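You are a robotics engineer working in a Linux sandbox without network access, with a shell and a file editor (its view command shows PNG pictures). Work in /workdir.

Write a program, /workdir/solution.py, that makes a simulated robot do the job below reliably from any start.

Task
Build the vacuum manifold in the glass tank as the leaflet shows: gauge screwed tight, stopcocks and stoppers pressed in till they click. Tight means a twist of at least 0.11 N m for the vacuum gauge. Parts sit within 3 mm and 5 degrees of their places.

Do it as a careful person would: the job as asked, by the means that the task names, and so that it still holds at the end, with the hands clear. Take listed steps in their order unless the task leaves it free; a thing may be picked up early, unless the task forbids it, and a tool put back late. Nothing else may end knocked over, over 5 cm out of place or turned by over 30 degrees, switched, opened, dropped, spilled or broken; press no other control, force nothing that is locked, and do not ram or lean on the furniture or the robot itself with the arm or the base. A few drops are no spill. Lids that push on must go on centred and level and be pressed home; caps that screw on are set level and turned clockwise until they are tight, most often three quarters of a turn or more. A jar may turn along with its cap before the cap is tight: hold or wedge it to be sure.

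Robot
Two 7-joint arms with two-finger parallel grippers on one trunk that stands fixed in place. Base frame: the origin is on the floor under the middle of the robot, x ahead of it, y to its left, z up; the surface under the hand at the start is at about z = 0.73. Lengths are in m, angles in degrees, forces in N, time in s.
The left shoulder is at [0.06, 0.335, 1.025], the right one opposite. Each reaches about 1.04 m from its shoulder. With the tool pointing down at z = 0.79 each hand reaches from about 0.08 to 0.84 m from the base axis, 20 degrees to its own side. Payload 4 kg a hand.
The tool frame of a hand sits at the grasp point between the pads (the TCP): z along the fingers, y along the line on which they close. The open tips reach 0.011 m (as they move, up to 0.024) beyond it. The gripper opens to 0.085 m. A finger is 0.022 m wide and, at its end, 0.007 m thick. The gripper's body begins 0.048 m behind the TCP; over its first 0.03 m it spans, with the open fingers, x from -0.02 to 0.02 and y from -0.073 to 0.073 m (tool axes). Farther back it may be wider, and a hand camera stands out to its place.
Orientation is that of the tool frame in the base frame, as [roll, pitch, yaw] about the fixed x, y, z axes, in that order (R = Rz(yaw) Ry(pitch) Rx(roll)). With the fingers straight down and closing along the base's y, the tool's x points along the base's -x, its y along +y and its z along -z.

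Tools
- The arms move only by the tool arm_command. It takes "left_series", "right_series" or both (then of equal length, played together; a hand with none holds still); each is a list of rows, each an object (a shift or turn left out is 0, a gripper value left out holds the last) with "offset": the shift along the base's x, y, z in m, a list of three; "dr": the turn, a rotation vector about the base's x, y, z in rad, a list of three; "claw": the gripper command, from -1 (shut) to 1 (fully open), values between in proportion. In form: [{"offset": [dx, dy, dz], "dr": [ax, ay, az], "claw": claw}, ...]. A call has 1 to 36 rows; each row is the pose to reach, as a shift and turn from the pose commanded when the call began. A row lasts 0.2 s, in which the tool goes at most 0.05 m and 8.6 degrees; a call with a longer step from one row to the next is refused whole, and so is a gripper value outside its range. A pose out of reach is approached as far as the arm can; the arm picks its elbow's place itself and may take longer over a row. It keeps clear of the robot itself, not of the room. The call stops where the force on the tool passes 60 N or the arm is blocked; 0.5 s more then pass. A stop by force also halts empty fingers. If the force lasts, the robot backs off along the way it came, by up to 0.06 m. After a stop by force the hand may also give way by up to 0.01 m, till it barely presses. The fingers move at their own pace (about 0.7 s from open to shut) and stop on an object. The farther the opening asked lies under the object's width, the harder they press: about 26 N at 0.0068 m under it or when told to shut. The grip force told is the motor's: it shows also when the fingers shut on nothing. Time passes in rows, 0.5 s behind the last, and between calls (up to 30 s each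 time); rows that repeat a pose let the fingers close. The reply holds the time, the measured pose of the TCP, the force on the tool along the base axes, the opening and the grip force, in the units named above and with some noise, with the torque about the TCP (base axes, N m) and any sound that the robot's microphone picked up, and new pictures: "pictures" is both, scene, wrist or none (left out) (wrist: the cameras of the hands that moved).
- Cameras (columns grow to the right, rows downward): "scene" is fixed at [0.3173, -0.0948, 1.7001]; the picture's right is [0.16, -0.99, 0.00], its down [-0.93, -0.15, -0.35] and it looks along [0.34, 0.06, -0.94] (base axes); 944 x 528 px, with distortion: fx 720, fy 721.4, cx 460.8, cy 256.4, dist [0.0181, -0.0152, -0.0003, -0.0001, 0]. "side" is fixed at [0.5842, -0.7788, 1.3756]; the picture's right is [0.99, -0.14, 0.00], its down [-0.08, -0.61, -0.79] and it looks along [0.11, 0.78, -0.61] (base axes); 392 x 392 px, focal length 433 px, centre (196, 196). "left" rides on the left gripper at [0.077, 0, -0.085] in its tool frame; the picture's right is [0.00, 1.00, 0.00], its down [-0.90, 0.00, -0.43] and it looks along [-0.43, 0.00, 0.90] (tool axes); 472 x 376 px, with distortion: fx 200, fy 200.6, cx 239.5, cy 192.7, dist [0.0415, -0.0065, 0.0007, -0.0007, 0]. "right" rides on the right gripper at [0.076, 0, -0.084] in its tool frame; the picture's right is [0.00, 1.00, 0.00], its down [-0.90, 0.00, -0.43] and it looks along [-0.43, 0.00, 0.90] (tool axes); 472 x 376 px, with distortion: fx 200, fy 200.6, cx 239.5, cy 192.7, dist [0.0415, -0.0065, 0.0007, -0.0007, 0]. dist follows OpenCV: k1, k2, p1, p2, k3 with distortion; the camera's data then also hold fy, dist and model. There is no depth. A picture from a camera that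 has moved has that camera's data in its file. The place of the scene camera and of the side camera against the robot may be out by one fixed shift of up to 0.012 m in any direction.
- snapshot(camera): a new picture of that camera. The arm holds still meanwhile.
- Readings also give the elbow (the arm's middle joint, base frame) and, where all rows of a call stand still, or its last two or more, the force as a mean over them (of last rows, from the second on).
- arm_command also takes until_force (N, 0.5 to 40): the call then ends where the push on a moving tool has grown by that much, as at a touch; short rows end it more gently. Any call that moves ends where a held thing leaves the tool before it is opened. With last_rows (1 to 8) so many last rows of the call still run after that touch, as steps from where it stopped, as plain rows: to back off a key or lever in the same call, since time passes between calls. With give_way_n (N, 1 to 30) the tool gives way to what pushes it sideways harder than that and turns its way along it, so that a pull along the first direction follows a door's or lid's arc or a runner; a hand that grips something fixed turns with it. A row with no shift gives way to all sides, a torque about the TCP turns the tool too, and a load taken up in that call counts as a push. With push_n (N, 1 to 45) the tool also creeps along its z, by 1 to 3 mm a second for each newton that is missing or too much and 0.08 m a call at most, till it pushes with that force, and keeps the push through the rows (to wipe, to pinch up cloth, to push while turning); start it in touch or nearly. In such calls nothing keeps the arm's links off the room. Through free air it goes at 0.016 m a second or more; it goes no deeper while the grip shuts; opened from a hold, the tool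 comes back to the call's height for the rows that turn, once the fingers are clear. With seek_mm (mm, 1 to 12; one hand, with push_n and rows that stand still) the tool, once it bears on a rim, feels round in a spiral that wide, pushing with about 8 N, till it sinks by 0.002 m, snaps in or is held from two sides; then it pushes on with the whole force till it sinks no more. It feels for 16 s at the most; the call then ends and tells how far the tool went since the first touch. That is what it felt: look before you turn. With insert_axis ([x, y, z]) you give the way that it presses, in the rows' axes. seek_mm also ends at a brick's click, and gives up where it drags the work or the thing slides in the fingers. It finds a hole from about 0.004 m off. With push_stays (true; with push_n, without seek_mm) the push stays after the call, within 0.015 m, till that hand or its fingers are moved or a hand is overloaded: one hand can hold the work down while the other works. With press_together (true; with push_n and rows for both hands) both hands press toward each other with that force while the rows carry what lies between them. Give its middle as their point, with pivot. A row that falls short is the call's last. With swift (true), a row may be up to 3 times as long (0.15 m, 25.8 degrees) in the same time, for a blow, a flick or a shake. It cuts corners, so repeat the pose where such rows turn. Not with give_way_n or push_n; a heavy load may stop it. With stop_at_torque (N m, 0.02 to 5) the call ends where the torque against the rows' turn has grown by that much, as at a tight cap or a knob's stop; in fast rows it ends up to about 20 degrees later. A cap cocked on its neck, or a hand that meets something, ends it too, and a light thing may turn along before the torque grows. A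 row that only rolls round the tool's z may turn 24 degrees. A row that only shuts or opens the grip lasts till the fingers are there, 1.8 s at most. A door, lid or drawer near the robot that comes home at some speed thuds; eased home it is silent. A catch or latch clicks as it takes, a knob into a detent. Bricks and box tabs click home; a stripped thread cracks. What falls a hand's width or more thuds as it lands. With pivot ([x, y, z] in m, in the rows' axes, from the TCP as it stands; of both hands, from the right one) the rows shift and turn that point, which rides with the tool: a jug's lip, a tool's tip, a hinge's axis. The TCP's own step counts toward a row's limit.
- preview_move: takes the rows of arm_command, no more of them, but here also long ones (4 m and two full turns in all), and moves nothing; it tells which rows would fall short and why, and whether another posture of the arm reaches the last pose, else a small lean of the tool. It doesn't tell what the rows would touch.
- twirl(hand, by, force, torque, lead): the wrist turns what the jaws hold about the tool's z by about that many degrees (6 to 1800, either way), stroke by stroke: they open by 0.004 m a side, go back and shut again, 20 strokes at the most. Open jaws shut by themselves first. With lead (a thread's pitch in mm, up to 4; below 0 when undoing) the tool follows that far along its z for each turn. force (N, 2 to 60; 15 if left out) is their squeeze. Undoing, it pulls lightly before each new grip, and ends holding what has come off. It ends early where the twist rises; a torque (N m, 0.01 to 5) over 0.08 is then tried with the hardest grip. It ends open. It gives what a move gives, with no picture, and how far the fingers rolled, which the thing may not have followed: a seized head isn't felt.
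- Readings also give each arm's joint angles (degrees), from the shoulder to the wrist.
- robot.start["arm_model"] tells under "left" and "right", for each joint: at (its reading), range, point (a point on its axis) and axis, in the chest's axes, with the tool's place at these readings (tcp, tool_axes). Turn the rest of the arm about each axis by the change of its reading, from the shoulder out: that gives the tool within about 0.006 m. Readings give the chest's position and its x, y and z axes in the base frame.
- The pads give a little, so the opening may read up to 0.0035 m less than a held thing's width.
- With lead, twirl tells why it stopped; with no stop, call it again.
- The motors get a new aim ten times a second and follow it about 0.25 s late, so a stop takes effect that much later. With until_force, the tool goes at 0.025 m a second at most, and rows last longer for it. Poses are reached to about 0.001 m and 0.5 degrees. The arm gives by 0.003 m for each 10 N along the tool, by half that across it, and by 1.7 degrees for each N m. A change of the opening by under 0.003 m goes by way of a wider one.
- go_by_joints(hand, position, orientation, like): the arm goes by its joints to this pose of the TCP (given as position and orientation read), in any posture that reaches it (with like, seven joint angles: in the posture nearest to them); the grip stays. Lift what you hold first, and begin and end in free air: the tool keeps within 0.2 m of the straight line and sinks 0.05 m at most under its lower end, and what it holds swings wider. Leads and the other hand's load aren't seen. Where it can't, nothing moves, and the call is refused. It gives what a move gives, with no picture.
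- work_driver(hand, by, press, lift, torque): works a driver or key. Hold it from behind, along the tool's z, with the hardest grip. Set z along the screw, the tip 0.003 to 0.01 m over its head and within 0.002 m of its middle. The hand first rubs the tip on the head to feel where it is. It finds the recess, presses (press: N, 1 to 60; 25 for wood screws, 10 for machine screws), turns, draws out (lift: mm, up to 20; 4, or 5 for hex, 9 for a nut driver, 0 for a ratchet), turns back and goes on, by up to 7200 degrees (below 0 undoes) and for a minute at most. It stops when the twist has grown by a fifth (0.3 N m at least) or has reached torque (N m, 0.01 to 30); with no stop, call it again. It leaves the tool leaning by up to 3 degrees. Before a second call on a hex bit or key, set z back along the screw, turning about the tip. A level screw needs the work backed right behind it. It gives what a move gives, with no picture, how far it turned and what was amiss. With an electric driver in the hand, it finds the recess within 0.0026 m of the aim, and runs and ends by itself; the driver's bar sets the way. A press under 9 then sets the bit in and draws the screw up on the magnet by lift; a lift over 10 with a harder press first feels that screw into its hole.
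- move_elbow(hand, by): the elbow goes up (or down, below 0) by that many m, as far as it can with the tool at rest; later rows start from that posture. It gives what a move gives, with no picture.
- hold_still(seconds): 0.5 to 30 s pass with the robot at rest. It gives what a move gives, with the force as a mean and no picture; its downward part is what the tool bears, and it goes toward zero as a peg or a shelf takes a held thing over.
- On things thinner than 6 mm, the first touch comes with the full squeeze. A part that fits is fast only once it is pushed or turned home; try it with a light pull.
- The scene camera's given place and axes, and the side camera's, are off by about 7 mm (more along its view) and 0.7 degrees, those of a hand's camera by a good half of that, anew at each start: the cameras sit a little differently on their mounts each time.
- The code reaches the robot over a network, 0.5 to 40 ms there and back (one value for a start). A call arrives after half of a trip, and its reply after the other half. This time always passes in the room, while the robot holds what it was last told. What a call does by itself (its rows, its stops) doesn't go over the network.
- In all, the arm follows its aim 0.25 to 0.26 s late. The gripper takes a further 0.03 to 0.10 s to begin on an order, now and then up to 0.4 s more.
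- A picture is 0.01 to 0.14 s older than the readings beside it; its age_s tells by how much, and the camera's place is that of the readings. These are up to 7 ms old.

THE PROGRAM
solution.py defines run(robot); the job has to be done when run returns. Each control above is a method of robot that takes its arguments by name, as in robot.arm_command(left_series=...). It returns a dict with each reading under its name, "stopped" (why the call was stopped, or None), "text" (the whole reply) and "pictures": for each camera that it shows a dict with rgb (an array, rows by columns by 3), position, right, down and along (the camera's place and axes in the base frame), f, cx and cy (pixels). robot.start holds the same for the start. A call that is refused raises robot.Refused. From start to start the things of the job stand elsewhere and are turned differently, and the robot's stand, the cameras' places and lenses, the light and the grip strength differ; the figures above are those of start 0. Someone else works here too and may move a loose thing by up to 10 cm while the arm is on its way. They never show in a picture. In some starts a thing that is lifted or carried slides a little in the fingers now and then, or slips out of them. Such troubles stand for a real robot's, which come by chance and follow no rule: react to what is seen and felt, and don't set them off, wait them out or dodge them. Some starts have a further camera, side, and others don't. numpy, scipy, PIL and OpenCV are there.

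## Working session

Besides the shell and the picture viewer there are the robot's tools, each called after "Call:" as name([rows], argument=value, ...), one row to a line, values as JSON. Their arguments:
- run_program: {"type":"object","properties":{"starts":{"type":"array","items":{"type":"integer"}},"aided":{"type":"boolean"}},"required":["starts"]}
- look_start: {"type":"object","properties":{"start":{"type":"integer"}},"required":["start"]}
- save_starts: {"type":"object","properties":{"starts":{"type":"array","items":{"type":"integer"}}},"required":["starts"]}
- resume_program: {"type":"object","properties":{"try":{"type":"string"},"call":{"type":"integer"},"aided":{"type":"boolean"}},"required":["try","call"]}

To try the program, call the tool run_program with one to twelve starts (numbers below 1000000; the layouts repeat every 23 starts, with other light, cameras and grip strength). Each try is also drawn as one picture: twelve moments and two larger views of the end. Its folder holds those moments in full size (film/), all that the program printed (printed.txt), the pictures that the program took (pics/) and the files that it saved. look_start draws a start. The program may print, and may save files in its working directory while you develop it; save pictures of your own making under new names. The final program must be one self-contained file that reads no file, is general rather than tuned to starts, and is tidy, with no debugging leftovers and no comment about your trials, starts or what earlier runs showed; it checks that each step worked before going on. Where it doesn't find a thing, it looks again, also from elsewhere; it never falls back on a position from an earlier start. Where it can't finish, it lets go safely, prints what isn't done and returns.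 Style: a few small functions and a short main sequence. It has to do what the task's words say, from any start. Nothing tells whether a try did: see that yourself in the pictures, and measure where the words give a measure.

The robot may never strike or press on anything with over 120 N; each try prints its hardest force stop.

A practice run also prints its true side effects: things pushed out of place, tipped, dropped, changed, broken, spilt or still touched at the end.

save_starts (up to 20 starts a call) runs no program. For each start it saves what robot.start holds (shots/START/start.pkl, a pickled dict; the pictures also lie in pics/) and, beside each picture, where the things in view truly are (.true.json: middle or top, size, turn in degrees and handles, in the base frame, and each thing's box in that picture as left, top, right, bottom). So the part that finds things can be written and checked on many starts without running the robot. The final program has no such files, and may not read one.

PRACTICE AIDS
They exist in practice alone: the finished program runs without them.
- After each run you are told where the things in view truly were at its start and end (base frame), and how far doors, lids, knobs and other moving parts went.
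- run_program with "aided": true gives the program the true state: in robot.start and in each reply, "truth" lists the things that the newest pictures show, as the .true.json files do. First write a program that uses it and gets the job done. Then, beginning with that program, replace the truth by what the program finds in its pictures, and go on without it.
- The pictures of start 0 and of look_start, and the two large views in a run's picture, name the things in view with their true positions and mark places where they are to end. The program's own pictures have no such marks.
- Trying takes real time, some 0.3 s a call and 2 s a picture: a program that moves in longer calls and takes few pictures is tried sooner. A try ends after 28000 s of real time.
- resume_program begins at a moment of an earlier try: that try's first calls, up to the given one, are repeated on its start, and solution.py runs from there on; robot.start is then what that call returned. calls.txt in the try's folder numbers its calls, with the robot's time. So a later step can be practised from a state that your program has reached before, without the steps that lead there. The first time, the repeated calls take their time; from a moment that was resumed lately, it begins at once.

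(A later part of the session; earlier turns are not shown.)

```bash
cd /workdir; ls; wc -l src/* dev/*.py; cat src/a_head.py src/b_model.py
```

```text
dev
pics
runs
shots
solution.py
src
start0
   73 src/a_head.py
  220 src/b_model.py
  129 src/c_view.py
  186 src/d_find.py
   32 dev/aid.py
   36 dev/base0.py
   46 dev/base1.py
   22 dev/e1.py
   44 dev/e2.py
   17 dev/e3.py
   39 dev/e4.py
   53 dev/e5.py
   28 dev/e6.py
   44 dev/lib.py
   13 dev/mosaic.py
    6 dev/t1.py
   31 dev/t10.py
   32 dev/t11.py
   24 dev/t12.py
   28 dev/t2.py
   27 dev/t3.py
    8 dev/t4.py
   13 dev/t5.py
   33 dev/t6.py
   31 dev/t7.py
    7 dev/t8.py
   11 dev/t9.py
    7 dev/tr.py
   60 dev/vis0.py
 1300 total
"""Build the vacuum manifold. Lengths are in mm, angles in degrees, poses are 4 x 4 matrices."""
import functools
import itertools
import re
from collections import namedtuple

import cv2
import numpy as np
from scipy import ndimage
from scipy.optimize import least_squares
from scipy.spatial import cKDTree
from scipy.spatial.transform import Rotation

X, Y, Z = np.eye(3)
HANDS = {'left': 1, 'right': -1}


# ---------------------------------------------------------------- geometry

def norm(v):
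    return np.linalg.norm(v, axis=-1)


def unit(v):
    return np.asarray(v, float) / np.maximum(norm(v), 1e-9)[..., None]


def turn(vector):
    return Rotation.from_rotvec(vector, degrees=True).as_matrix()


def turn_of(matrix):
    return Rotation.from_matrix(matrix).as_rotvec(degrees=True)


def frame(place=(0, 0, 0), axes=np.eye(3)):
    pose = np.eye(4)
    pose[:3, :3], pose[:3, 3] = axes, place
    return pose


def shifted(pose, by):
    return frame(by) @ pose


def turned(pose, vector, about):
    return frame(about, turn(vector)) @ shifted(pose, -np.asarray(about))


def apply(pose, points):
    return np.asarray(points) @ pose[:3, :3].T + pose[:3, 3]


def local(pose, points):
    return (np.asarray(points) - pose[:3, 3]) @ pose[:3, :3]


def tilt(pose):
    return np.degrees(np.arccos(np.clip(pose[2, 2], -1, 1)))


def heading(degrees):
    a = np.radians(degrees)
    return np.stack([np.cos(a), np.sin(a), 0 * a], -1)


def spread(low, high, step):
    return np.linspace(low, high, int(np.ceil(abs(high - low) / step)) + 1)


def lattice(*ranges):
    return np.stack(np.meshgrid(*ranges, indexing='ij'), -1).reshape(-1, len(ranges))


# ---------------------------------------------------------------- shapes of the parts

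Solid = namedtuple('Solid', 'round middle half colour')
CLEAR = ('glass', 'tube')


def rod(width, low, high, colour):
    return Solid(True, Z * (low + high) / 2, np.array([width, width, high - low]) / 2, colour)


def block(length, width, low, high, colour, x=0, y=0):
    return Solid(False, np.array([x, y, (low + high) / 2]), np.array([length, width, high - low]) / 2, colour)


def walls(length, width, thick, low, high, colour):
    return [part for s in (-1, 1) for part in (
        block(length, thick, low, high, colour, y=s * (width - thick) / 2),
        block(thick, width, low, high, colour, x=s * (length - thick) / 2))]


def distance_to(solid, points):
    out = np.abs(points - solid.middle)
    if solid.round:
        out = np.stack([norm(out[..., :2]), out[..., 2]], -1) - solid.half[1:]
    else:
        out = out - solid.half
    return norm(np.maximum(out, 0)) + np.minimum(out.max(-1), 0)


def ray_hit(solid, origin, rays):
    """How far along each ray it enters the solid; infinite for a miss."""
    o, d = origin - solid.middle, np.where(np.abs(rays) < 1e-9, 1e-9, rays)
    enter, leave = (-np.sign(d) * solid.half - o) / d, (np.sign(d) * solid.half - o) / d
    enter, leave = enter.max(-1), leave.min(-1)
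    if solid.round:
        a, b = np.sum(d[:, :2] ** 2, -1), d[:, :2] @ o[:2]
        root = np.sqrt(np.maximum(b * b - a * (o[:2] @ o[:2] - solid.half[0] ** 2), 0))
        enter, leave = np.maximum(enter, (-b - root) / a), np.minimum(leave, (-b + root) / a)
    return np.where((enter < leave) & (enter > 0), enter, np.inf)


def ring(radius, step):
    return heading(np.linspace(0, 360, max(8, int(6.3 * radius / step)), endpoint=False))


def edges_of(solid, step):
    """Rows of a point on an edge and the outward normals of the two faces that meet there."""
    if solid.round:
        return [(solid.middle + out * solid.half + Z * s * solid.half, out, Z * s)
                for s in (-1, 1) for out in ring(solid.half[0], step)]
    rows = []
    for (a, b, along), s, t in itertools.product(((X, Y, Z), (Y, Z, X), (Z, X, Y)), (-1, 1), (-1, 1)):
        for u in spread(-1, 1, step / (solid.half @ along))[1:-1]:
            rows.append((solid.middle + (s * a + t * b + u * along) * solid.half, s * a, t * b))
    return rows


def skin_of(solid, step):
    """Rows of a point on the surface and the outward normal there."""
    if solid.round:
        sides = [(solid.middle + (out + Z * u) * solid.half, out) for out in ring(solid.half[0], step)
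                 for u in spread(-1, 1, step / solid.half[2])]
        return sides + [(solid.middle + (out * r + Z * s) * solid.half, Z * s) for s in (-1, 1)
                        for r in spread(0, 1, step / solid.half[0])[1:] for out in ring(r * solid.half[0], step)]
    cells = lattice(*[spread(-1, 1, step / half) for half in solid.half])
    return [(solid.middle + cell * solid.half, out) for out in np.r_[np.eye(3), -np.eye(3)]
            for cell in cells[cells @ out > 0.999]]


class Shape:
    """Solids stacked along z from the foot, and holes (x, y, z, width) that show as circles."""

    def __init__(self, solids, holes=()):
        self.solids, self.holes = solids, np.reshape(holes, (-1, 4))
        self.opaque = [s for s in solids if s.colour not in CLEAR]
        self.height = max(s.middle[2] + s.half[2] for s in solids)
        self.middle = Z * self.height / 2
        self.radius = max(norm(np.abs(s.middle - self.middle) + s.half * [1, not s.round, 1]) for s in solids)
        self.small = self.radius < 50
        drawn = [s for s in solids if s.colour != 'glass']
        point, a, b = np.moveaxis([row for s in drawn for row in edges_of(s, 2 if self.small else 5)], 1, 0)
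        real = self.outside(point + (a - b) * 0.2, drawn) & self.outside(point + (b - a) * 0.2, drawn)
        rims = [(hole[:3] + out * hole[3] / 2, np.cross(Z, out)) for hole in self.holes for out in ring(hole[3] / 2, 3)]
        self.edges = np.concatenate([np.stack([point, np.cross(a, b)], 1)[real], np.reshape(rims, (-1, 2, 3))])
        rows = [(s.colour, *row) for s in solids for row in skin_of(s, 2.5 if self.small else 4)]
        colours, point, out = map(np.array, zip(*rows))
        bare = self.outside(point + out * 0.2, solids)
        self.skin, self.normals, self.colours = point[bare], out[bare], colours[bare]
        telling = ~np.isin(self.colours, ('glass', 'frit', 'brass'))
        for hole in self.holes:
            telling &= (norm(self.skin[:, :2] - hole[:2]) > hole[3] / 2 + 0.5) | (self.skin[:, 2] < hole[2] - 0.1)
        some = np.random.default_rng(0).permutation(np.flatnonzero(telling))[:300]
        self.patches, self.patch_normals, self.patch_colours = self.skin[some], self.normals[some], self.colours[some]

    @staticmethod
    def outside(points, solids):
        return np.all([distance_to(s, points) > 0 for s in solids], 0)

    def outline(self, eye):
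        """Points and directions of the edges, with the flanks of round solids as seen from the eye."""
        side = unit(np.cross(Z, eye))
        flanks = [(s.middle + (side * sign + Z * u) * s.half, Z) for s in self.solids if s.round
                  for sign in (-1, 1) for u in spread(-1, 1, 2 / s.half[2])[1:-1]]
        return np.moveaxis(np.concatenate([self.edges, np.reshape(flanks, (-1, 2, 3))]), 1, 0)


def cartridge(colour):
    return Shape([rod(5.6, 0, 10, 'tube'), rod(16, 10, 27, 'frit'), rod(16, 27, 61.5, 'tube'),
                  rod(19.4, 61.5, 70, colour)], [(0, 0, 70, 12.6)])


PORTS = (-73, -40, 40, 73)
STAND_ROW = (-54, -18, 18, 54)
CARTRIDGES = ('orange', 'green', 'purple', 'yellow')
SHAPES = {
    'tank': Shape([block(220, 96, 0, 4, 'navy'), *walls(187, 56, 5, 4, 96, 'glass')]),
    'rack': Shape([block(173, 43, 0, 46, 'blue'), rod(14, 46, 81, 'blue')], [(x, 0, 46, 16.7) for x in PORTS]),
    'gasket': Shape([*walls(190, 60, 10.5, 6, 11, 'dark'), *walls(175, 45, 3, 0, 6, 'dark')]),
    'cover': Shape([block(190, 60, 5, 18, 'white'), block(167, 37, 0, 5, 'white')],
                   [(x, 0, 18, 6) for x in (0, *PORTS)]),
    'tube stand': Shape([block(148.5, 112, 0, 27, 'grey')], [(x, y, 27, 17) for y in (-28, 28) for x in STAND_ROW]),
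    'parts stand': Shape([block(148.5, 111, 0, 15, 'grey')],
                         [(x, y, 15, d) for y, d in ((-4.2, 12.6), (-39.2, 6)) for x in STAND_ROW] + [(0, 38, 15, 6)]),
    'tube': Shape([rod(16, 0, 75, 'tube')]),
    'gauge': Shape([rod(5.6, 0, 8, 'brass'), rod(12.5, 8, 19.5, 'brass'), rod(38, 19.5, 40, 'dark')], [(0, 0, 40, 33)]),
    'stopcock': Shape([rod(5.6, 0, 9, 'white'), rod(14.5, 9, 33, 'white'), block(3.5, 7, 10, 20.5, 'red', y=-9.2)],
                      [(0, 0, 33, 6.6)]),
    'stopper': Shape([rod(11.6, 0, 7, 'dark'), rod(17.8, 7, 19, 'dark')]),
    **{colour: cartridge(colour) for colour in CARTRIDGES},
}


class Thing:
    def __init__(self, kind, pose):
        self.kind, self.pose, self.shape = kind, pose, SHAPES[kind]

    @property
    def middle(self):
        return apply(self.pose, self.shape.middle)

    def hits(self, eye, rays, solids):
        """For each of these solids, how far from the eye each ray enters it."""
        eye, rays = local(self.pose, eye), rays @ self.pose[:3, :3]
        return np.reshape([ray_hit(s, eye, rays) for s in solids], (len(solids), len(rays)))


def hidden(eye, points, things):
    """Which of the points the things hide from the eye."""
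    rays, far = unit(points - eye), norm(points - eye)
    result = np.zeros(len(points), bool)
    for thing in things:
        near = norm(np.cross(rays, thing.middle - eye)) < thing.shape.radius
        if near.any():
            result[near] |= (thing.hits(eye, rays[near], thing.shape.opaque) < far[near] - 0.7).any(0)
    return result


MARKS = {'gauge': [('white', Z * 40, 32), ('dark', Z * 30, 36)],
         'stopcock': [('white', Z * 25, 13), ('red', [0, -10, 15], 7)],
         'stopper': [('dark', Z * 12, 18)], 'tube': [('grey', Z * 37, 18)],
         **{colour: [(colour, Z * 66, 16)] for colour in CARTRIDGES}}
TABLE = 730


def spins(kind, step=15):
    """The turns about its own axis at which a part looks different."""
    return [frame(axes=turn(Z * a)) for a in range(0, 360 if kind == 'stopcock' else 1, step)]


def set_down(kind, axes):
    return frame(Z * -(SHAPES[kind].skin @ axes[2]).min(), axes)


@functools.cache
def resting_poses(kind):
    """The ways in which a small part can rest on a level surface at z = 0."""
    poses = [set_down(kind, turn(X * lean) @ spin[:3, :3]) for lean in (0, 180) for spin in spins(kind)]
    rolls = (70, 125, 180, 235, 290) if kind == 'stopcock' else (0,)
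    for lean, roll, angle in itertools.product((65, 90) if kind == 'gauge' else (90,), rolls, range(0, 360, 15)):
        poses.append(set_down(kind, turn(Z * angle) @ turn(X * lean) @ turn(Z * roll)))
    return poses


def homes(stand, kind):
    """The poses in which this stand's holes take such a part."""
    places = {('tube stand', 'tube'): [(x, y, 3.5) for y in (-28, 28) for x in STAND_ROW],
              ('tube stand', 'cartridge'): [(x, y, 3.5) for y in (-28, 28) for x in STAND_ROW],
              ('parts stand', 'stopper'): [(x, -4.2, 8) for x in STAND_ROW],
              ('parts stand', 'stopcock'): [(x, -39.2, 6) for x in STAND_ROW],
              ('parts stand', 'gauge'): [(0, 38, 7)]}
    return [stand.pose @ frame(place) for place in places.get((stand.kind, family(kind)), [])]


def family(kind):
    return 'cartridge' if kind in CARTRIDGES else kind


def support(point, things):
    """The height of the surface under a point."""
    falls = [t.hits(point + Z * 5, -Z[None], t.shape.opaque).min(initial=np.inf) for t in things if not t.shape.small]
    return max(TABLE, point[2] + 5 - min(falls, default=np.inf))


def overlap(a, b):
    """Whether a takes up room that b has, leaving aside b's holes."""
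    if norm(a.middle - b.middle) > a.shape.radius + b.shape.radius:
        return False
    points = local(b.pose, apply(a.pose, a.shape.skin - a.shape.normals * 2))
    inside = np.min([distance_to(s, points) for s in b.shape.solids], 0) < 0
    for hole in b.shape.holes[:0 if b.shape.small else None]:
        inside &= norm(points[:, :2] - hole[:2]) > hole[3] / 2 + 1
    return inside.mean() > 0.06


def slack_of(thing):
    """How far a fit may shift and turn a thing that rests where it is."""
    level = tilt(thing.pose) < 3 or tilt(thing.pose) > 177
    return (10, 10, 0.3, 0.1, 0.1, 15) if level else (10, 10, 1, 8, 8, 20)
```

```bash
cd /workdir; cat src/c_view.py src/d_find.py
```

```text
# ---------------------------------------------------------------- pictures

class View:
    """A picture from a hand's camera with the lens's distortion taken out."""

    def __init__(self, hand, picture, opening, mount):
        lens = np.array([[picture['f'], 0, picture['cx'] + OFF],
                         [0, picture.get('fy', picture['f']), picture['cy'] + OFF], [0, 0, 1]])
        size = picture['rgb'].shape[1::-1]
        maps = cv2.initUndistortRectifyMap(lens, np.array(picture.get('dist', [0] * 5), float), None, lens, size,
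                                           cv2.CV_32FC1)
        self.rgb = cv2.remap(picture['rgb'], *maps, cv2.INTER_CUBIC, borderMode=cv2.BORDER_REPLICATE)
        self.valid = (maps[0] > 1) & (maps[0] < size[0] - 2) & (maps[1] > 1) & (maps[1] < size[1] - 2)
        self.hand, self.lens, self.smooth = hand, lens, cv2.GaussianBlur(np.float32(self.rgb), (0, 0), 0.5)
        axes = Rotation.from_matrix(np.column_stack([picture[k] for k in ('right', 'down', 'along')])).as_matrix()
        self.given = frame(np.array(picture['position']) * 1000, axes)
        self.valid &= hand_mask(self.rgb.shape)>0
        self.remount(mount)

    def remount(self, mount):
        self.pose = self.given @ frame(mount[:3], turn(mount[3:]))
        self.eye = self.pose[:3, 3]

    def pixels(self, points):
        seen = local(self.pose, points) @ self.lens.T
        return seen[..., :2] / np.maximum(seen[..., 2:], 1)

    def bearings(self, pixels):
        return unit(np.c_[pixels, np.ones(len(pixels))] @ np.linalg.inv(self.lens).T)

    def rays(self, pixels):
        return self.bearings(pixels) @ self.pose[:3, :3].T

    def sees(self, pixels):
        column, row = np.moveaxis(np.rint(np.clip(pixels, 0, np.array(self.valid.shape[::-1]) - 1)).astype(int), -1, 0)
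        return self.valid[row, column]


def sample(image, pixels):
    rows = np.float32(pixels).reshape(len(pixels), -1, 2)
    return cv2.remap(image, rows, None, cv2.INTER_LINEAR).reshape(pixels.shape[:-1] + image.shape[2:])


def find_edges(view, thing, things, reach):
    """For the thing's visible edge points: the point, the way in space in which a shift of 1 mm moves it by
    the most pixels across its edge, how many pixels off the picture has that edge, and how strong it is."""
    points, along = thing.shape.outline(local(thing.pose, view.eye))
    points, along = apply(thing.pose, points), along @ thing.pose[:3, :3].T
    keep = view.sees(view.pixels(points))
    keep[keep] = ~hidden(view.eye, points[keep], [thing] + [t for t in things if t is not thing])
    points, along = points[keep], along[keep]
    if not len(points):
        return np.zeros((0, 8))
    pixels = view.pixels(points)
    across = unit(view.pixels(points + along * 0.1) - pixels)[:, ::-1] * [1, -1]
    gain = np.sum((view.pixels(points[:, None] + np.eye(3) * 0.1) - pixels[:, None]) * across[:, None], -1) * 10
    steps = np.arange(-reach - 1, reach + 1.1, 0.5)
    profile = sample(view.smooth, pixels[:, None] + across[:, None] * steps[:, None])
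    slope, steps = norm(profile[:, 2:] - profile[:, :-2]), steps[1:-1]
    before, here, after = slope[:, :-2], slope[:, 1:-1], slope[:, 2:]
    peaks = here * (here >= before) * (here > after)
    best = np.arange(len(points)), np.argmax(peaks * np.exp(-(steps[1:-1] / reach) ** 2), 1)
    between = (after - before)[best] / np.maximum((2 * here - before - after)[best], 1e-3) / 4
    return np.c_[points, gain, steps[1:-1][best[1]] + np.clip(between, -0.3, 0.3), peaks[best]]


def fit(group, views, things, slack, reaches=(4, 3, 2, 1.5, 1.5), about=None):
    """Move the group as one till its edges lie on those of the pictures. slack: how far it may shift along
    and turn about x, y, z. Returns the share of the edges that the pictures show."""
    about = group[0].middle if about is None else about
    moved, firm = np.zeros(6), 1 / np.square(slack)
    for reach in reaches:
        rows = np.concatenate([find_edges(view, thing, things, reach) for view in views for thing in group])
        if len(rows) < 12:
            return 0
        gain, off, strength = rows[:, 3:6], rows[:, 6], np.minimum(rows[:, 7] / 20, 1)
        slopes, step = np.c_[gain, np.radians(np.cross(rows[:, :3] - about, gain))], np.zeros(6)
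        for width in (reach, reach / 2, reach / 3):
            weights = strength ** 2 / (1 + ((off - slopes @ step) / width) ** 2) ** 2
            step = np.linalg.solve(slopes.T * weights @ slopes + np.diag(firm),
                                   slopes.T @ (weights * off) - firm * moved)
        for thing in group:
            thing.pose = shifted(turned(thing.pose, step[3:], about), step[:3])
        moved, about = moved + step, about + step[:3]
    return np.mean(strength * (np.abs(off - slopes @ step) < 0.8))


def matches(views):
    """Features that two views share: the views' numbers, the two bearings and how exact they are."""
    sift = cv2.SIFT_create(contrastThreshold=0.015, enable_precise_upscale=True)
    found = [sift.detectAndCompute(cv2.cvtColor(v.rgb, cv2.COLOR_RGB2GRAY), np.uint8(v.valid)) for v in views]
    rows = []
    for i, j in itertools.combinations(range(len(views)), 2):
        for best, second in cv2.BFMatcher().knnMatch(found[i][1], found[j][1], k=2):
            if best.distance < 0.75 * second.distance:
                a, b = found[i][0][best.queryIdx], found[j][0][best.trainIdx]
                rows.append((i, j, *views[i].bearings([a.pt])[0], *views[j].bearings([b.pt])[0],
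                             norm([1.4, a.size / 4, b.size / 4]) / views[i].lens[0, 0]))
    rows = np.array(rows)
    return rows[:, 0].astype(int), rows[:, 1].astype(int), rows[:, 2:5], rows[:, 5:8], rows[:, 8]


def calibrate(views):
    """How each camera truly sits on its hand, and the places in the room of the features that tell it."""
    i, j, a, b, blur = matches(views)

    def rays(mounts):
        for view in views:
            view.remount(dict(zip(HANDS, mounts.reshape(2, 6)))[view.hand])
        poses = np.array([view.pose for view in views])
        return (poses[i, :3, 3], poses[j, :3, 3] - poses[i, :3, 3],
                np.einsum('nij,nj->ni', poses[i, :3, :3], a), np.einsum('nij,nj->ni', poses[j, :3, :3], b))

    def misses(mounts):
        _, base, one, two = rays(mounts)
        first, second = np.cross(unit(base), one), np.cross(unit(base), two)
        return np.sum(first * two, 1) / np.sqrt(np.sum(first ** 2 + second ** 2, 1) / 2 + 1e-9) / blur

    mounts, usual = np.zeros(12), np.tile([6, 6, 6, 0.6, 0.6, 0.6], 2)
    for gate in (15, 3, 0.8):
        good = np.abs(misses(mounts)) < gate
        mounts = least_squares(lambda m: np.r_[misses(m)[good], 0.2 * m / usual], mounts, loss='cauchy',
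                               f_scale=gate / 4, x_scale=usual).x
    eye, base, one, two = rays(mounts)
    normal = np.cross(one, two)
    far = np.sum(np.cross(base, two) * normal, 1) / np.maximum(norm(normal) ** 2, 1e-9)
    return dict(zip(HANDS, mounts.reshape(2, 6))), (eye + one * far[:, None])[good & (far > 50) & (norm(normal) > 0.15)]


# ---------------------------------------------------------------- finding things

HUES = {'orange': (5, 7, 0.7), 'yellow': (19, 8, 0.6), 'green': (112, 30, 0.3), 'purple': (-119, 25, 0.3),
        'red': (-24, 14, 0.35), 'blue': (180, 20, 0.55)}
CLASSES = ('dark', 'white', 'grey', 'navy', *HUES, 'table', 'other')
CELL = 3


def ramp(value, low, high):
    return np.clip((value - low) / (high - low), 0, 1)


def tones(rgb):
    """Lightness, yellowness and greenness, on a log scale."""
    red, green, blue = np.moveaxis(np.log(rgb + 4), -1, 0)
    return np.stack([(red + green + blue) / 3, red - blue, green - (red + blue) / 2], -1)


def table_tone(samples, guess):
    for _ in range(3):
        alike = (np.abs(samples - guess) < [0.5, 0.07, 0.04]).all(-1)
        guess = np.median(samples[alike], 0) if alike.sum() > 200 else guess
    return guess


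def usual_table_tone(views):
    """The table is the yellowest of the large surfaces in front of the robot."""
    ground = lattice(spread(400, 850, 6), spread(-300, 350, 6), [TABLE])
    samples = np.concatenate([tones(sample(v.smooth, v.pixels(ground)[v.sees(v.pixels(ground))])) for v in views])
    return table_tone(samples, np.median(samples[samples[:, 1] > np.percentile(samples[:, 1], 65)], 0))


def classify(view, usual):
    """For each pixel, how well it suits each of CLASSES."""
    tone = tones(view.smooth)
    light, yellow, green = np.moveaxis(tone - np.float32(table_tone(tone[view.valid][::5], usual)), -1, 0)
    strength, hue = np.hypot(yellow + 0.13, green + 0.04), np.degrees(np.arctan2(green + 0.04, yellow + 0.13))
    plain = ramp(strength, 0.45, 0.3)
    layers = [plain * ramp(np.clip(-1.5 * yellow, 0, 0.3) - light, 0.42, 0.62),
              plain * ramp(light - yellow, 0.25, 0.42),
              plain * ramp(yellow, -0.06, -0.14) * ramp(np.abs(light), 0.5, 0.3),
              ramp(yellow, -0.14, -0.24) * ramp(light, -0.05, -0.2) * ramp(strength, 0.8, 0.6)]
    for middle, width, least in HUES.values():
        layers.append(ramp(strength, least * 0.6, least) * ramp(np.abs((hue - middle + 180) % 360 - 180), width * 1.5, width * 0.7))
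    layers.append(ramp(np.abs(yellow - 0.03), 0.13, 0.08) * ramp(np.abs(green), 0.06, 0.04) * ramp(light, -0.7, -0.5))
    layers.append(np.maximum(1 - plain, ramp(light, 0.3, 0.45)))
    view.classes = np.uint8(np.stack(layers, -1) * 255)


def heights_in_view(view, things):
    """For each pixel, the height at which one of the things meets its ray; infinite on the hand."""
    rows, columns = view.valid.shape
    rays = view.rays(lattice(np.arange(0.5, rows, 2), np.arange(0.5, columns, 2))[:, ::-1])
    far = np.full(len(rays), 1e4)
    for thing in things:
        near = rays @ unit(thing.middle - view.eye) > np.cos(np.arcsin(min(1, thing.shape.radius / norm(thing.middle - view.eye))))
        far[near] = np.minimum(far[near], thing.hits(view.eye, rays[near], thing.shape.opaque).min(0, initial=1e4))
    heights = np.float32(np.where(far < 1e4, view.eye[2] + rays[:, 2] * far, 0)).reshape((rows + 1) // 2, -1)
    return np.where(view.valid, cv2.resize(cv2.dilate(heights, np.ones((2, 2))), (columns, rows), interpolation=0), 1e4)


class Search:
    """Looks for things in a set of views, within a box (low and high corner), among the things already known."""

    def __init__(self, views, low, high, known):
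        self.views, self.low, self.known = views, np.array(low, float), list(known)
        self.size = tuple(np.int_((np.array(high) - low)[:2] / CELL) + 1)
        self.note()

    def note(self):
        self.heights, self.levels = {view: heights_in_view(view, self.known) for view in self.views}, {}

    def votes(self, z):
        """For each cell at this height, the share of the views that show each class there."""
        if z not in self.levels:
            total, count = np.zeros((*self.size, len(CLASSES)), np.float32), np.zeros(self.size, np.float32)
            ground = np.c_[lattice(*map(np.arange, self.size)) * CELL + self.low[:2], np.full(np.prod(self.size), z)]
            for view in self.views:
                pixels = np.float32(view.pixels(ground)).reshape(*self.size, 2)
                seen = cv2.remap(np.uint8(self.heights[view] < z + 1), pixels, None, cv2.INTER_NEAREST)
                total += cv2.remap(view.classes, pixels, None, cv2.INTER_NEAREST) * seen[..., None]
                count += seen
            self.levels[z] = np.float16(total / 255 / np.maximum(count, min(2.5, len(self.views)))[..., None])
        return self.levels[z]

    def place(self, cell, z):
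        return np.array([*(self.low[:2] + np.array(cell) * CELL), z])

    def best_views(self, point, count):
        open_ = [v for v in self.views if v.sees(v.pixels(point)) and not hidden(v.eye, point[None], self.known)[0]]
        return sorted(open_, key=lambda v: norm(v.eye - point))[:count]

    def likeness(self, kind, poses, views):
        """For each pose: the share of the shape's surface that the views show in its colour, and that area."""
        shape, poses = SHAPES[kind], np.array(poses)
        points = np.einsum('mij,kj->mki', poses[:, :3, :3], shape.patches) + poses[:, None, :3, 3]
        normals = np.einsum('mij,kj->mki', poses[:, :3, :3], shape.patch_normals)
        classes = np.array([CLASSES.index({'tube': 'grey'}.get(c, c)) for c in shape.patch_colours])
        weights = np.where(np.isin(shape.patch_colours, ('white', 'grey', 'navy')), normals[..., 2] > 0.3, 1.0)
        weights *= np.where(shape.patch_colours == 'tube', 0.3, np.where(shape.patch_colours == 'red', 3, 1))
        good = area = 0
        for view in views:
            pixels = np.rint(np.clip(view.pixels(points), 0, np.array(view.valid.shape[::-1]) - 1)).astype(int)
            row, column = pixels[..., 1], pixels[..., 0]
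            facing = np.maximum(np.sum(normals * unit(view.eye - points), -1), 0) * weights
            facing *= self.heights[view][row, column] < points[..., 2] + 1
            good, area = good + np.sum(facing * view.classes[row, column, classes], 1) / 255, area + facing.sum(1)
        return good / (area + 1), area

    def judge(self, kind, pose, views, reaches=(4, 3, 2, 1.5)):
        """The thing fitted to the views from this pose on, with a score from 0 to 1."""
        thing = Thing(kind, pose)
        edges = fit([thing], views, self.known, slack_of(thing), reaches)
        thing.score = edges * min(1, self.likeness(kind, [thing.pose], views)[0][0] / 0.7)
        return thing

    def large_candidates(self, kind):
        """Match the outline of the top face, at every turn, with the votes for its colour."""
        solid = SHAPES[kind].solids[0]
        top = solid.middle[2] + solid.half[2]
        votes = np.float32(self.votes(TABLE + top)[..., CLASSES.index(solid.colour)])
        span = np.arange(-44, 45) * CELL
        best, turns = np.full(self.size, -1.0), np.zeros(self.size)
        for angle in range(0, 180, 3):
            points = lattice(span, span, [top - 1]) @ turn(Z * angle)
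            away = np.min([distance_to(s, points) for s in SHAPES[kind].opaque], 0).reshape(len(span), -1)
            inside, around = away < 0, (away > 1) & (away < 12)
            match = cv2.filter2D(votes, -1, np.float32(inside / inside.sum() - around / around.sum()),
                                 borderType=cv2.BORDER_CONSTANT)
            turns[match > best], best = angle, np.maximum(best, match)
        for cell in summits(best, 15, 0.2, 3):
            place = self.place(cell, TABLE)
            views = self.best_views(place + Z * top, 8)
            for flip in (0, 180) if kind == 'parts stand' else (0,):
                if views:
                    yield self.judge(kind, frame(place, turn(Z * (turns[cell] + flip))), views, (8, 5, 3, 2, 1.5))

    def blobs(self, colour, width):
        heights = TABLE + np.arange(7, 140, 7)
        votes = np.float32([self.votes(z)[..., CLASSES.index(colour)] for z in heights])
        blur = np.array([0.5, width / CELL / 3.5, width / CELL / 3.5])
        contrast = ndimage.gaussian_filter(votes, blur) - 0.7 * ndimage.gaussian_filter(votes, blur * [1, 2.5, 2.5])
        return [self.place(cell[1:], heights[cell[0]]) for cell in summits(contrast, (5, 5, 5), 0.12, 25)]

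    def small_candidates(self, kind):
        groups = [[pose @ spin for spin in spins(kind)] for stand in self.known for pose in homes(stand, kind)]
        for colour, mark, width in MARKS[kind]:
            for blob in self.blobs(colour, width):
                floor = support(blob, self.known)
                poses = [shifted(p, [*(blob - apply(p, mark))[:2], floor]) for p in resting_poses(kind)]
                groups.append([p for p in poses if abs(apply(p, mark)[2] - blob[2]) < 14 + width / 4])
        for poses in filter(None, groups):
            views = self.best_views(apply(poses[0], SHAPES[kind].middle * 1.5), 6)
            if not views:
                continue
            share, area = self.likeness(kind, poses, views)
            order = [poses[i] for i in np.argsort((0.4 - share) * area) if share[i] > 0.3]
            tried = [p for p in order if tilt(p) < 1][:1] + [p for p in order if tilt(p) > 1][:4]
            for pose in tried:
                thing = self.judge(kind, pose, views)
                yield thing
                if thing.score > 0.8:
                    break

    def find(self, wanted):
        """The best of the candidates for the wanted kinds (a list with repeats) that leave room for each other."""
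        wanted, found = list(wanted), []
        for small in (False, True):
            kinds = [k for k in dict.fromkeys(wanted) if SHAPES[k].small == small]
            candidates = [t for k in kinds for t in (self.small_candidates if small else self.large_candidates)(k)]
            self.all=getattr(self,'all',[])+candidates
            for thing in sorted(candidates, key=lambda t: -t.score):
                if thing.score > 0.4 and thing.kind in wanted and not any(overlap(thing, t) for t in self.known):
                    wanted.remove(thing.kind)
                    found.append(thing)
                    self.known.append(thing)
            if not small and found:
                self.note()
        return found


def summits(values, size, least, count):
    cells = np.argwhere((values == ndimage.maximum_filter(values, size)) & (values > least))
    return sorted(map(tuple, cells), key=lambda cell: -values[cell])[:count]
```

```bash
cd /workdir; cat dev/lib.py dev/t12.py dev/e4.py
```

```text
import pickle,glob,json,time,sys,os
OFF=float(os.environ.get('OFF',-0.5))
import numpy as np,cv2
def hand_mask(shape):
    m=np.full(shape[:2],255,np.uint8)
    cv2.fillPoly(m,[np.array([[0,265],[90,260],[135,205],[185,205],[185,315],[295,315],[295,205],[345,205],[390,260],[472,265],[472,376],[0,376]])],0)
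    return m
for f in sorted(glob.glob('/workdir/src/[a-y]_*.py')): exec(compile(open(f).read(),f,'exec'))
np.set_printoptions(precision=2,suppress=True,linewidth=200)
NAME={'manifold tank':'tank','collecting rack':'rack','tank gasket':'gasket','manifold cover':'cover','collecting tube':'tube','vacuum gauge':'gauge','stopcock':'stopcock','cartridge stopper':'stopper'}
def truth(n):
    out={}
    for f in sorted(glob.glob(f'/workdir/shots/{n%23}/pics/*.true.json')):
        for t in json.load(open(f))['things']: out[(t['name'],tuple(t['centre']))]=t
    return list(out.values())
def tthing(t):
    k=NAME.get(t['name'],t['name'].split()[0]); R=turn(Z*t['yaw'])
    return Thing(k,frame(np.array(t['centre'])*1000-R@(SHAPES[k].middle-Y*2.7*(k=='stopcock')),R))
def load(run,tags=('survey',)):
    shots,log=pickle.load(open(f'/workdir/runs/{run}/shots.pkl','rb'))
    mk=lambda p,m:View(p['cam'],p,p['state'][p['cam']+'_grip_width']*1000,m)
    V=[mk(p,np.zeros(6)) for p in shots if p['tag']=='survey']
    mounts,cloud=calibrate(V)
    return V,mounts,cloud,[(p,mk(p,mounts[p['cam']])) for p in shots if p['tag']!='survey' and p['cam'] in HANDS]
def draw(view,things,box=None,s=3,others=None,gamma=1):
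    im=view.rgb[...,::-1]
    x0,y0,x1,y1=box or (0,0,472,376)
    M=np.float32([[s,0,(0.5-x0)*s-0.5],[0,s,(0.5-y0)*s-0.5]])
    im=cv2.warpAffine(im,M,(int((x1-x0)*s),int((y1-y0)*s)),flags=cv2.INTER_CUBIC); im=(255*(im/255.)**gamma).astype(np.uint8)
    for t in things:
        P=apply(t.pose,t.shape.outline(local(t.pose,view.eye))[0]); P=P[~hidden(view.eye,P,others or things)]
        for u in view.pixels(P)@M[:,:2].T+M[:,2]:
            if abs(u).max()<5000: cv2.circle(im,(int(round(u[0])),int(round(u[1]))),1 if s>2.5 else 0,(0,0,255),-1)
    return im
def crop(view,thing,size=300,pad=1.15,things=None,gamma=1,show=True):
    c=view.pixels(thing.middle); r=max(8,pad*thing.shape.radius*200/local(view.pose,thing.middle)[2])
    return cv2.resize(draw(view,[thing] if show else [],(c[0]-r,c[1]-r,c[0]+r,c[1]+r),size/2/r,things,gamma),(size,size))
def best_views(V,t,n):
    ok=[v for v in V if v.sees(v.pixels(apply(t.pose,t.shape.skin[::7]))).mean()>0.9]
    return sorted(ok,key=lambda v:norm(v.eye-t.middle))[:n]
def grid(ims,cols,out='/workdir/pics/a.png'):
    ims=list(ims)
    while len(ims)%cols: ims.append(ims[0]*0)
    cv2.imwrite(out,np.vstack([np.hstack(ims[i:i+cols]) for i in range(0,len(ims),cols)]))
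from lib import *
ALL=['tank','rack','gasket','cover','tube stand','parts stand','gauge',*CARTRIDGES]+['tube','stopcock','stopper']*4
def report(n,found,S):
    T=truth(n); out=[]; miss=list(ALL)
    for f in found: miss.remove(f.kind)
    for t in T:
        k=NAME.get(t['name'],t['name'].split()[0]); c=np.array(t['centre'])*1000
        f=min([f for f in found if f.kind==k],key=lambda f:norm(f.middle-c),default=None)
        if f is None or norm(f.middle-c)>5.5 or abs(tilt(f.pose)-t['tilt'])>8: out.append(('BAD',k,c,t['tilt'],f and (f.middle,round(tilt(f.pose)),round(f.score,2))))
    print(n,'missing',miss,*out)
    print('    ',' '.join(f"{f.kind[:3]+f.kind[-2:]}{f.score*100:.0f}"+(f'/{tilt(f.pose):.0f}' if tilt(f.pose)>3 else '') for f in found))
    rest=[t for t in S.all if t not in found and not any(overlap(t,f) for f in found)]
    print('     false:',*[f'{t.kind}{t.score*100:.0f}{t.middle.round()}' for t in sorted(rest,key=lambda t:-t.score)[:3]])
if __name__=='__main__':
  for run in sys.argv[1:]:
    n=int(run.split('start')[1]); V,m,cloud,_=load(os.path.basename(run))
    if n in(4,5) and '006' in run: V=[v for v in V if v.hand=='right']
    t0=time.time()
    for h in HANDS:
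        W=[v for v in V if v.hand==h]
        if W:
            u=usual_table_tone(W)
            for v in W: classify(v,u)
    S=Search(V,(200,-600),(1050,650),[]); found=S.find(ALL); print('t',round(time.time()-t0),end=' '); report(n,found,S)
def survey(b,T):
    for h,s in(('left',1),('right',-1)):
        b.move(h,PARK[h],orient(0))
    b.snap('scene','clear')
    for h,s in(('left',1),('right',-1)):
        for spin,lean,off in ((0,(0,0),(-0.10,0.16,0.93)),(0,(20,0),(-0.06,0.02,0.93)),(90,(25,-15),(-0.08,0.08,0.94)),(180,(40,0),(-0.06,0.15,0.93)),(180,(15,0),(-0.08,0.05,0.92)),(270,(25,15),(-0.08,0.10,0.94))):
            p=[T[0]+off[0],T[1]*0.7+s*off[1],off[2]]
            b.move(h,p,orient(s*spin,(lean[0],s*lean[1])),hold=1)
            b.snap(h,'survey')
        b.move(h,PARK[h],orient(0),quiet=False)
        t=b.last['time_s']
        r=b.upd(b.r.go_by_joints(hand=h,position=PARK[h],orientation=[180,0,180],like=b.r.start[h+'_joint angles'])); print('gbj',r['time_s']-t,r[h+'_joint angles'],r['text'][-300:])
PARK={'left':[0.38,0.52,1.0],'right':[0.38,-0.52,1.0]}
def claw(w): return w/0.0425-1
def run(robot):
    b=Bot(robot); t0=time.time()
    tr=robot.start['truth']
    def th(n,i=0): return [t for t in tr if t['name']==n][i]
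    survey(b,th('manifold tank')['centre'])
    def grab(h,p,R,w):
        p=np.array(p); b.move(h,[p[0],p[1],0.93],R,claw=claw(w),hold=2); b.move(h,p-R[:,2]*0.05,R,hold=1); b.snap(h,'pre'); b.move(h,p,R,hold=1,step=0.02); b.move(h,p,R,hold=1,quiet=False); b.snap(h,'at')
        b.move(h,p,R,claw=-1,hold=2); print('width',b.last[h+'_grip_width'],b.last[h+'_grasp_force'],b.last[h+'_position'],b.last[h+'_ft_force']); b.snap(h,'shut'); b.move(h,[p[0],p[1],0.95],hold=1); b.snap(h,'held')
    def show(h,dz,dist,spins=(0,90)):
        s=1 if h=='left' else -1; o='right' if h=='left' else 'left'
        P=np.array([0.48,0.10*s,1.0])
        b.move(h,P,orient(spins[0]*s),hold=1)
        R=orient(-90*s,(0,s*88)); p=P+[0,-s*dist,dz]-R@CAMP
        b.move(o,p+[0,-s*0.15,0],R); b.move(o,p,R,hold=2,quiet=False); b.snap(o,'show')
        for sp in spins[1:]:
            b.move(o,p+[0,-s*0.1,0],R); b.move(h,P,orient(sp*s),hold=3); print('weight',b.last.get(h+'_mean force')); b.move(o,p,R,hold=2); b.snap(o,'show')
        b.move(o,p+[0,-s*0.2,0.03],R)
    def drop(h,p,R,w):
        p=np.array(p); b.move(h,[p[0],p[1],0.93],R); b.move(h,p+[0,0,0.01],R,step=0.02,hold=1); b.move(h,p,R,step=0.003,hold=1); b.move(h,p,R,claw=claw(w),hold=2); b.snap(h,'released'); b.move(h,p+[0,0,0.03],R,step=0.01); b.move(h,[p[0],p[1],1.0])
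    for h,name,i,ztip,R,w,dz,dist in(('right','cartridge stopper',0,0.741,orient(0),0.04,-0.025,0.075),('right','stopcock',0,0.755,orient(-8),0.04,-0.03,0.075),('right','vacuum gauge',0,0.758,orient(-180,(15,0)),0.06,-0.03,0.08),('left','green cartridge',0,0.785,orient(0),0.04,-0.05,0.09)):
        c=th(name,i)['centre']; p=np.array([c[0],c[1],ztip])-R[:,2]*0.0244
        grab(h,p,R,w); show(h,dz,dist); o='right' if h=='left' else 'left'
        if name=='vacuum gauge': b.move(o,PARK[o],orient(0))
        drop(h,p,R,w); b.move(h,PARK[h],orient(0))
    b.save(); print('real',time.time()-t0)
```

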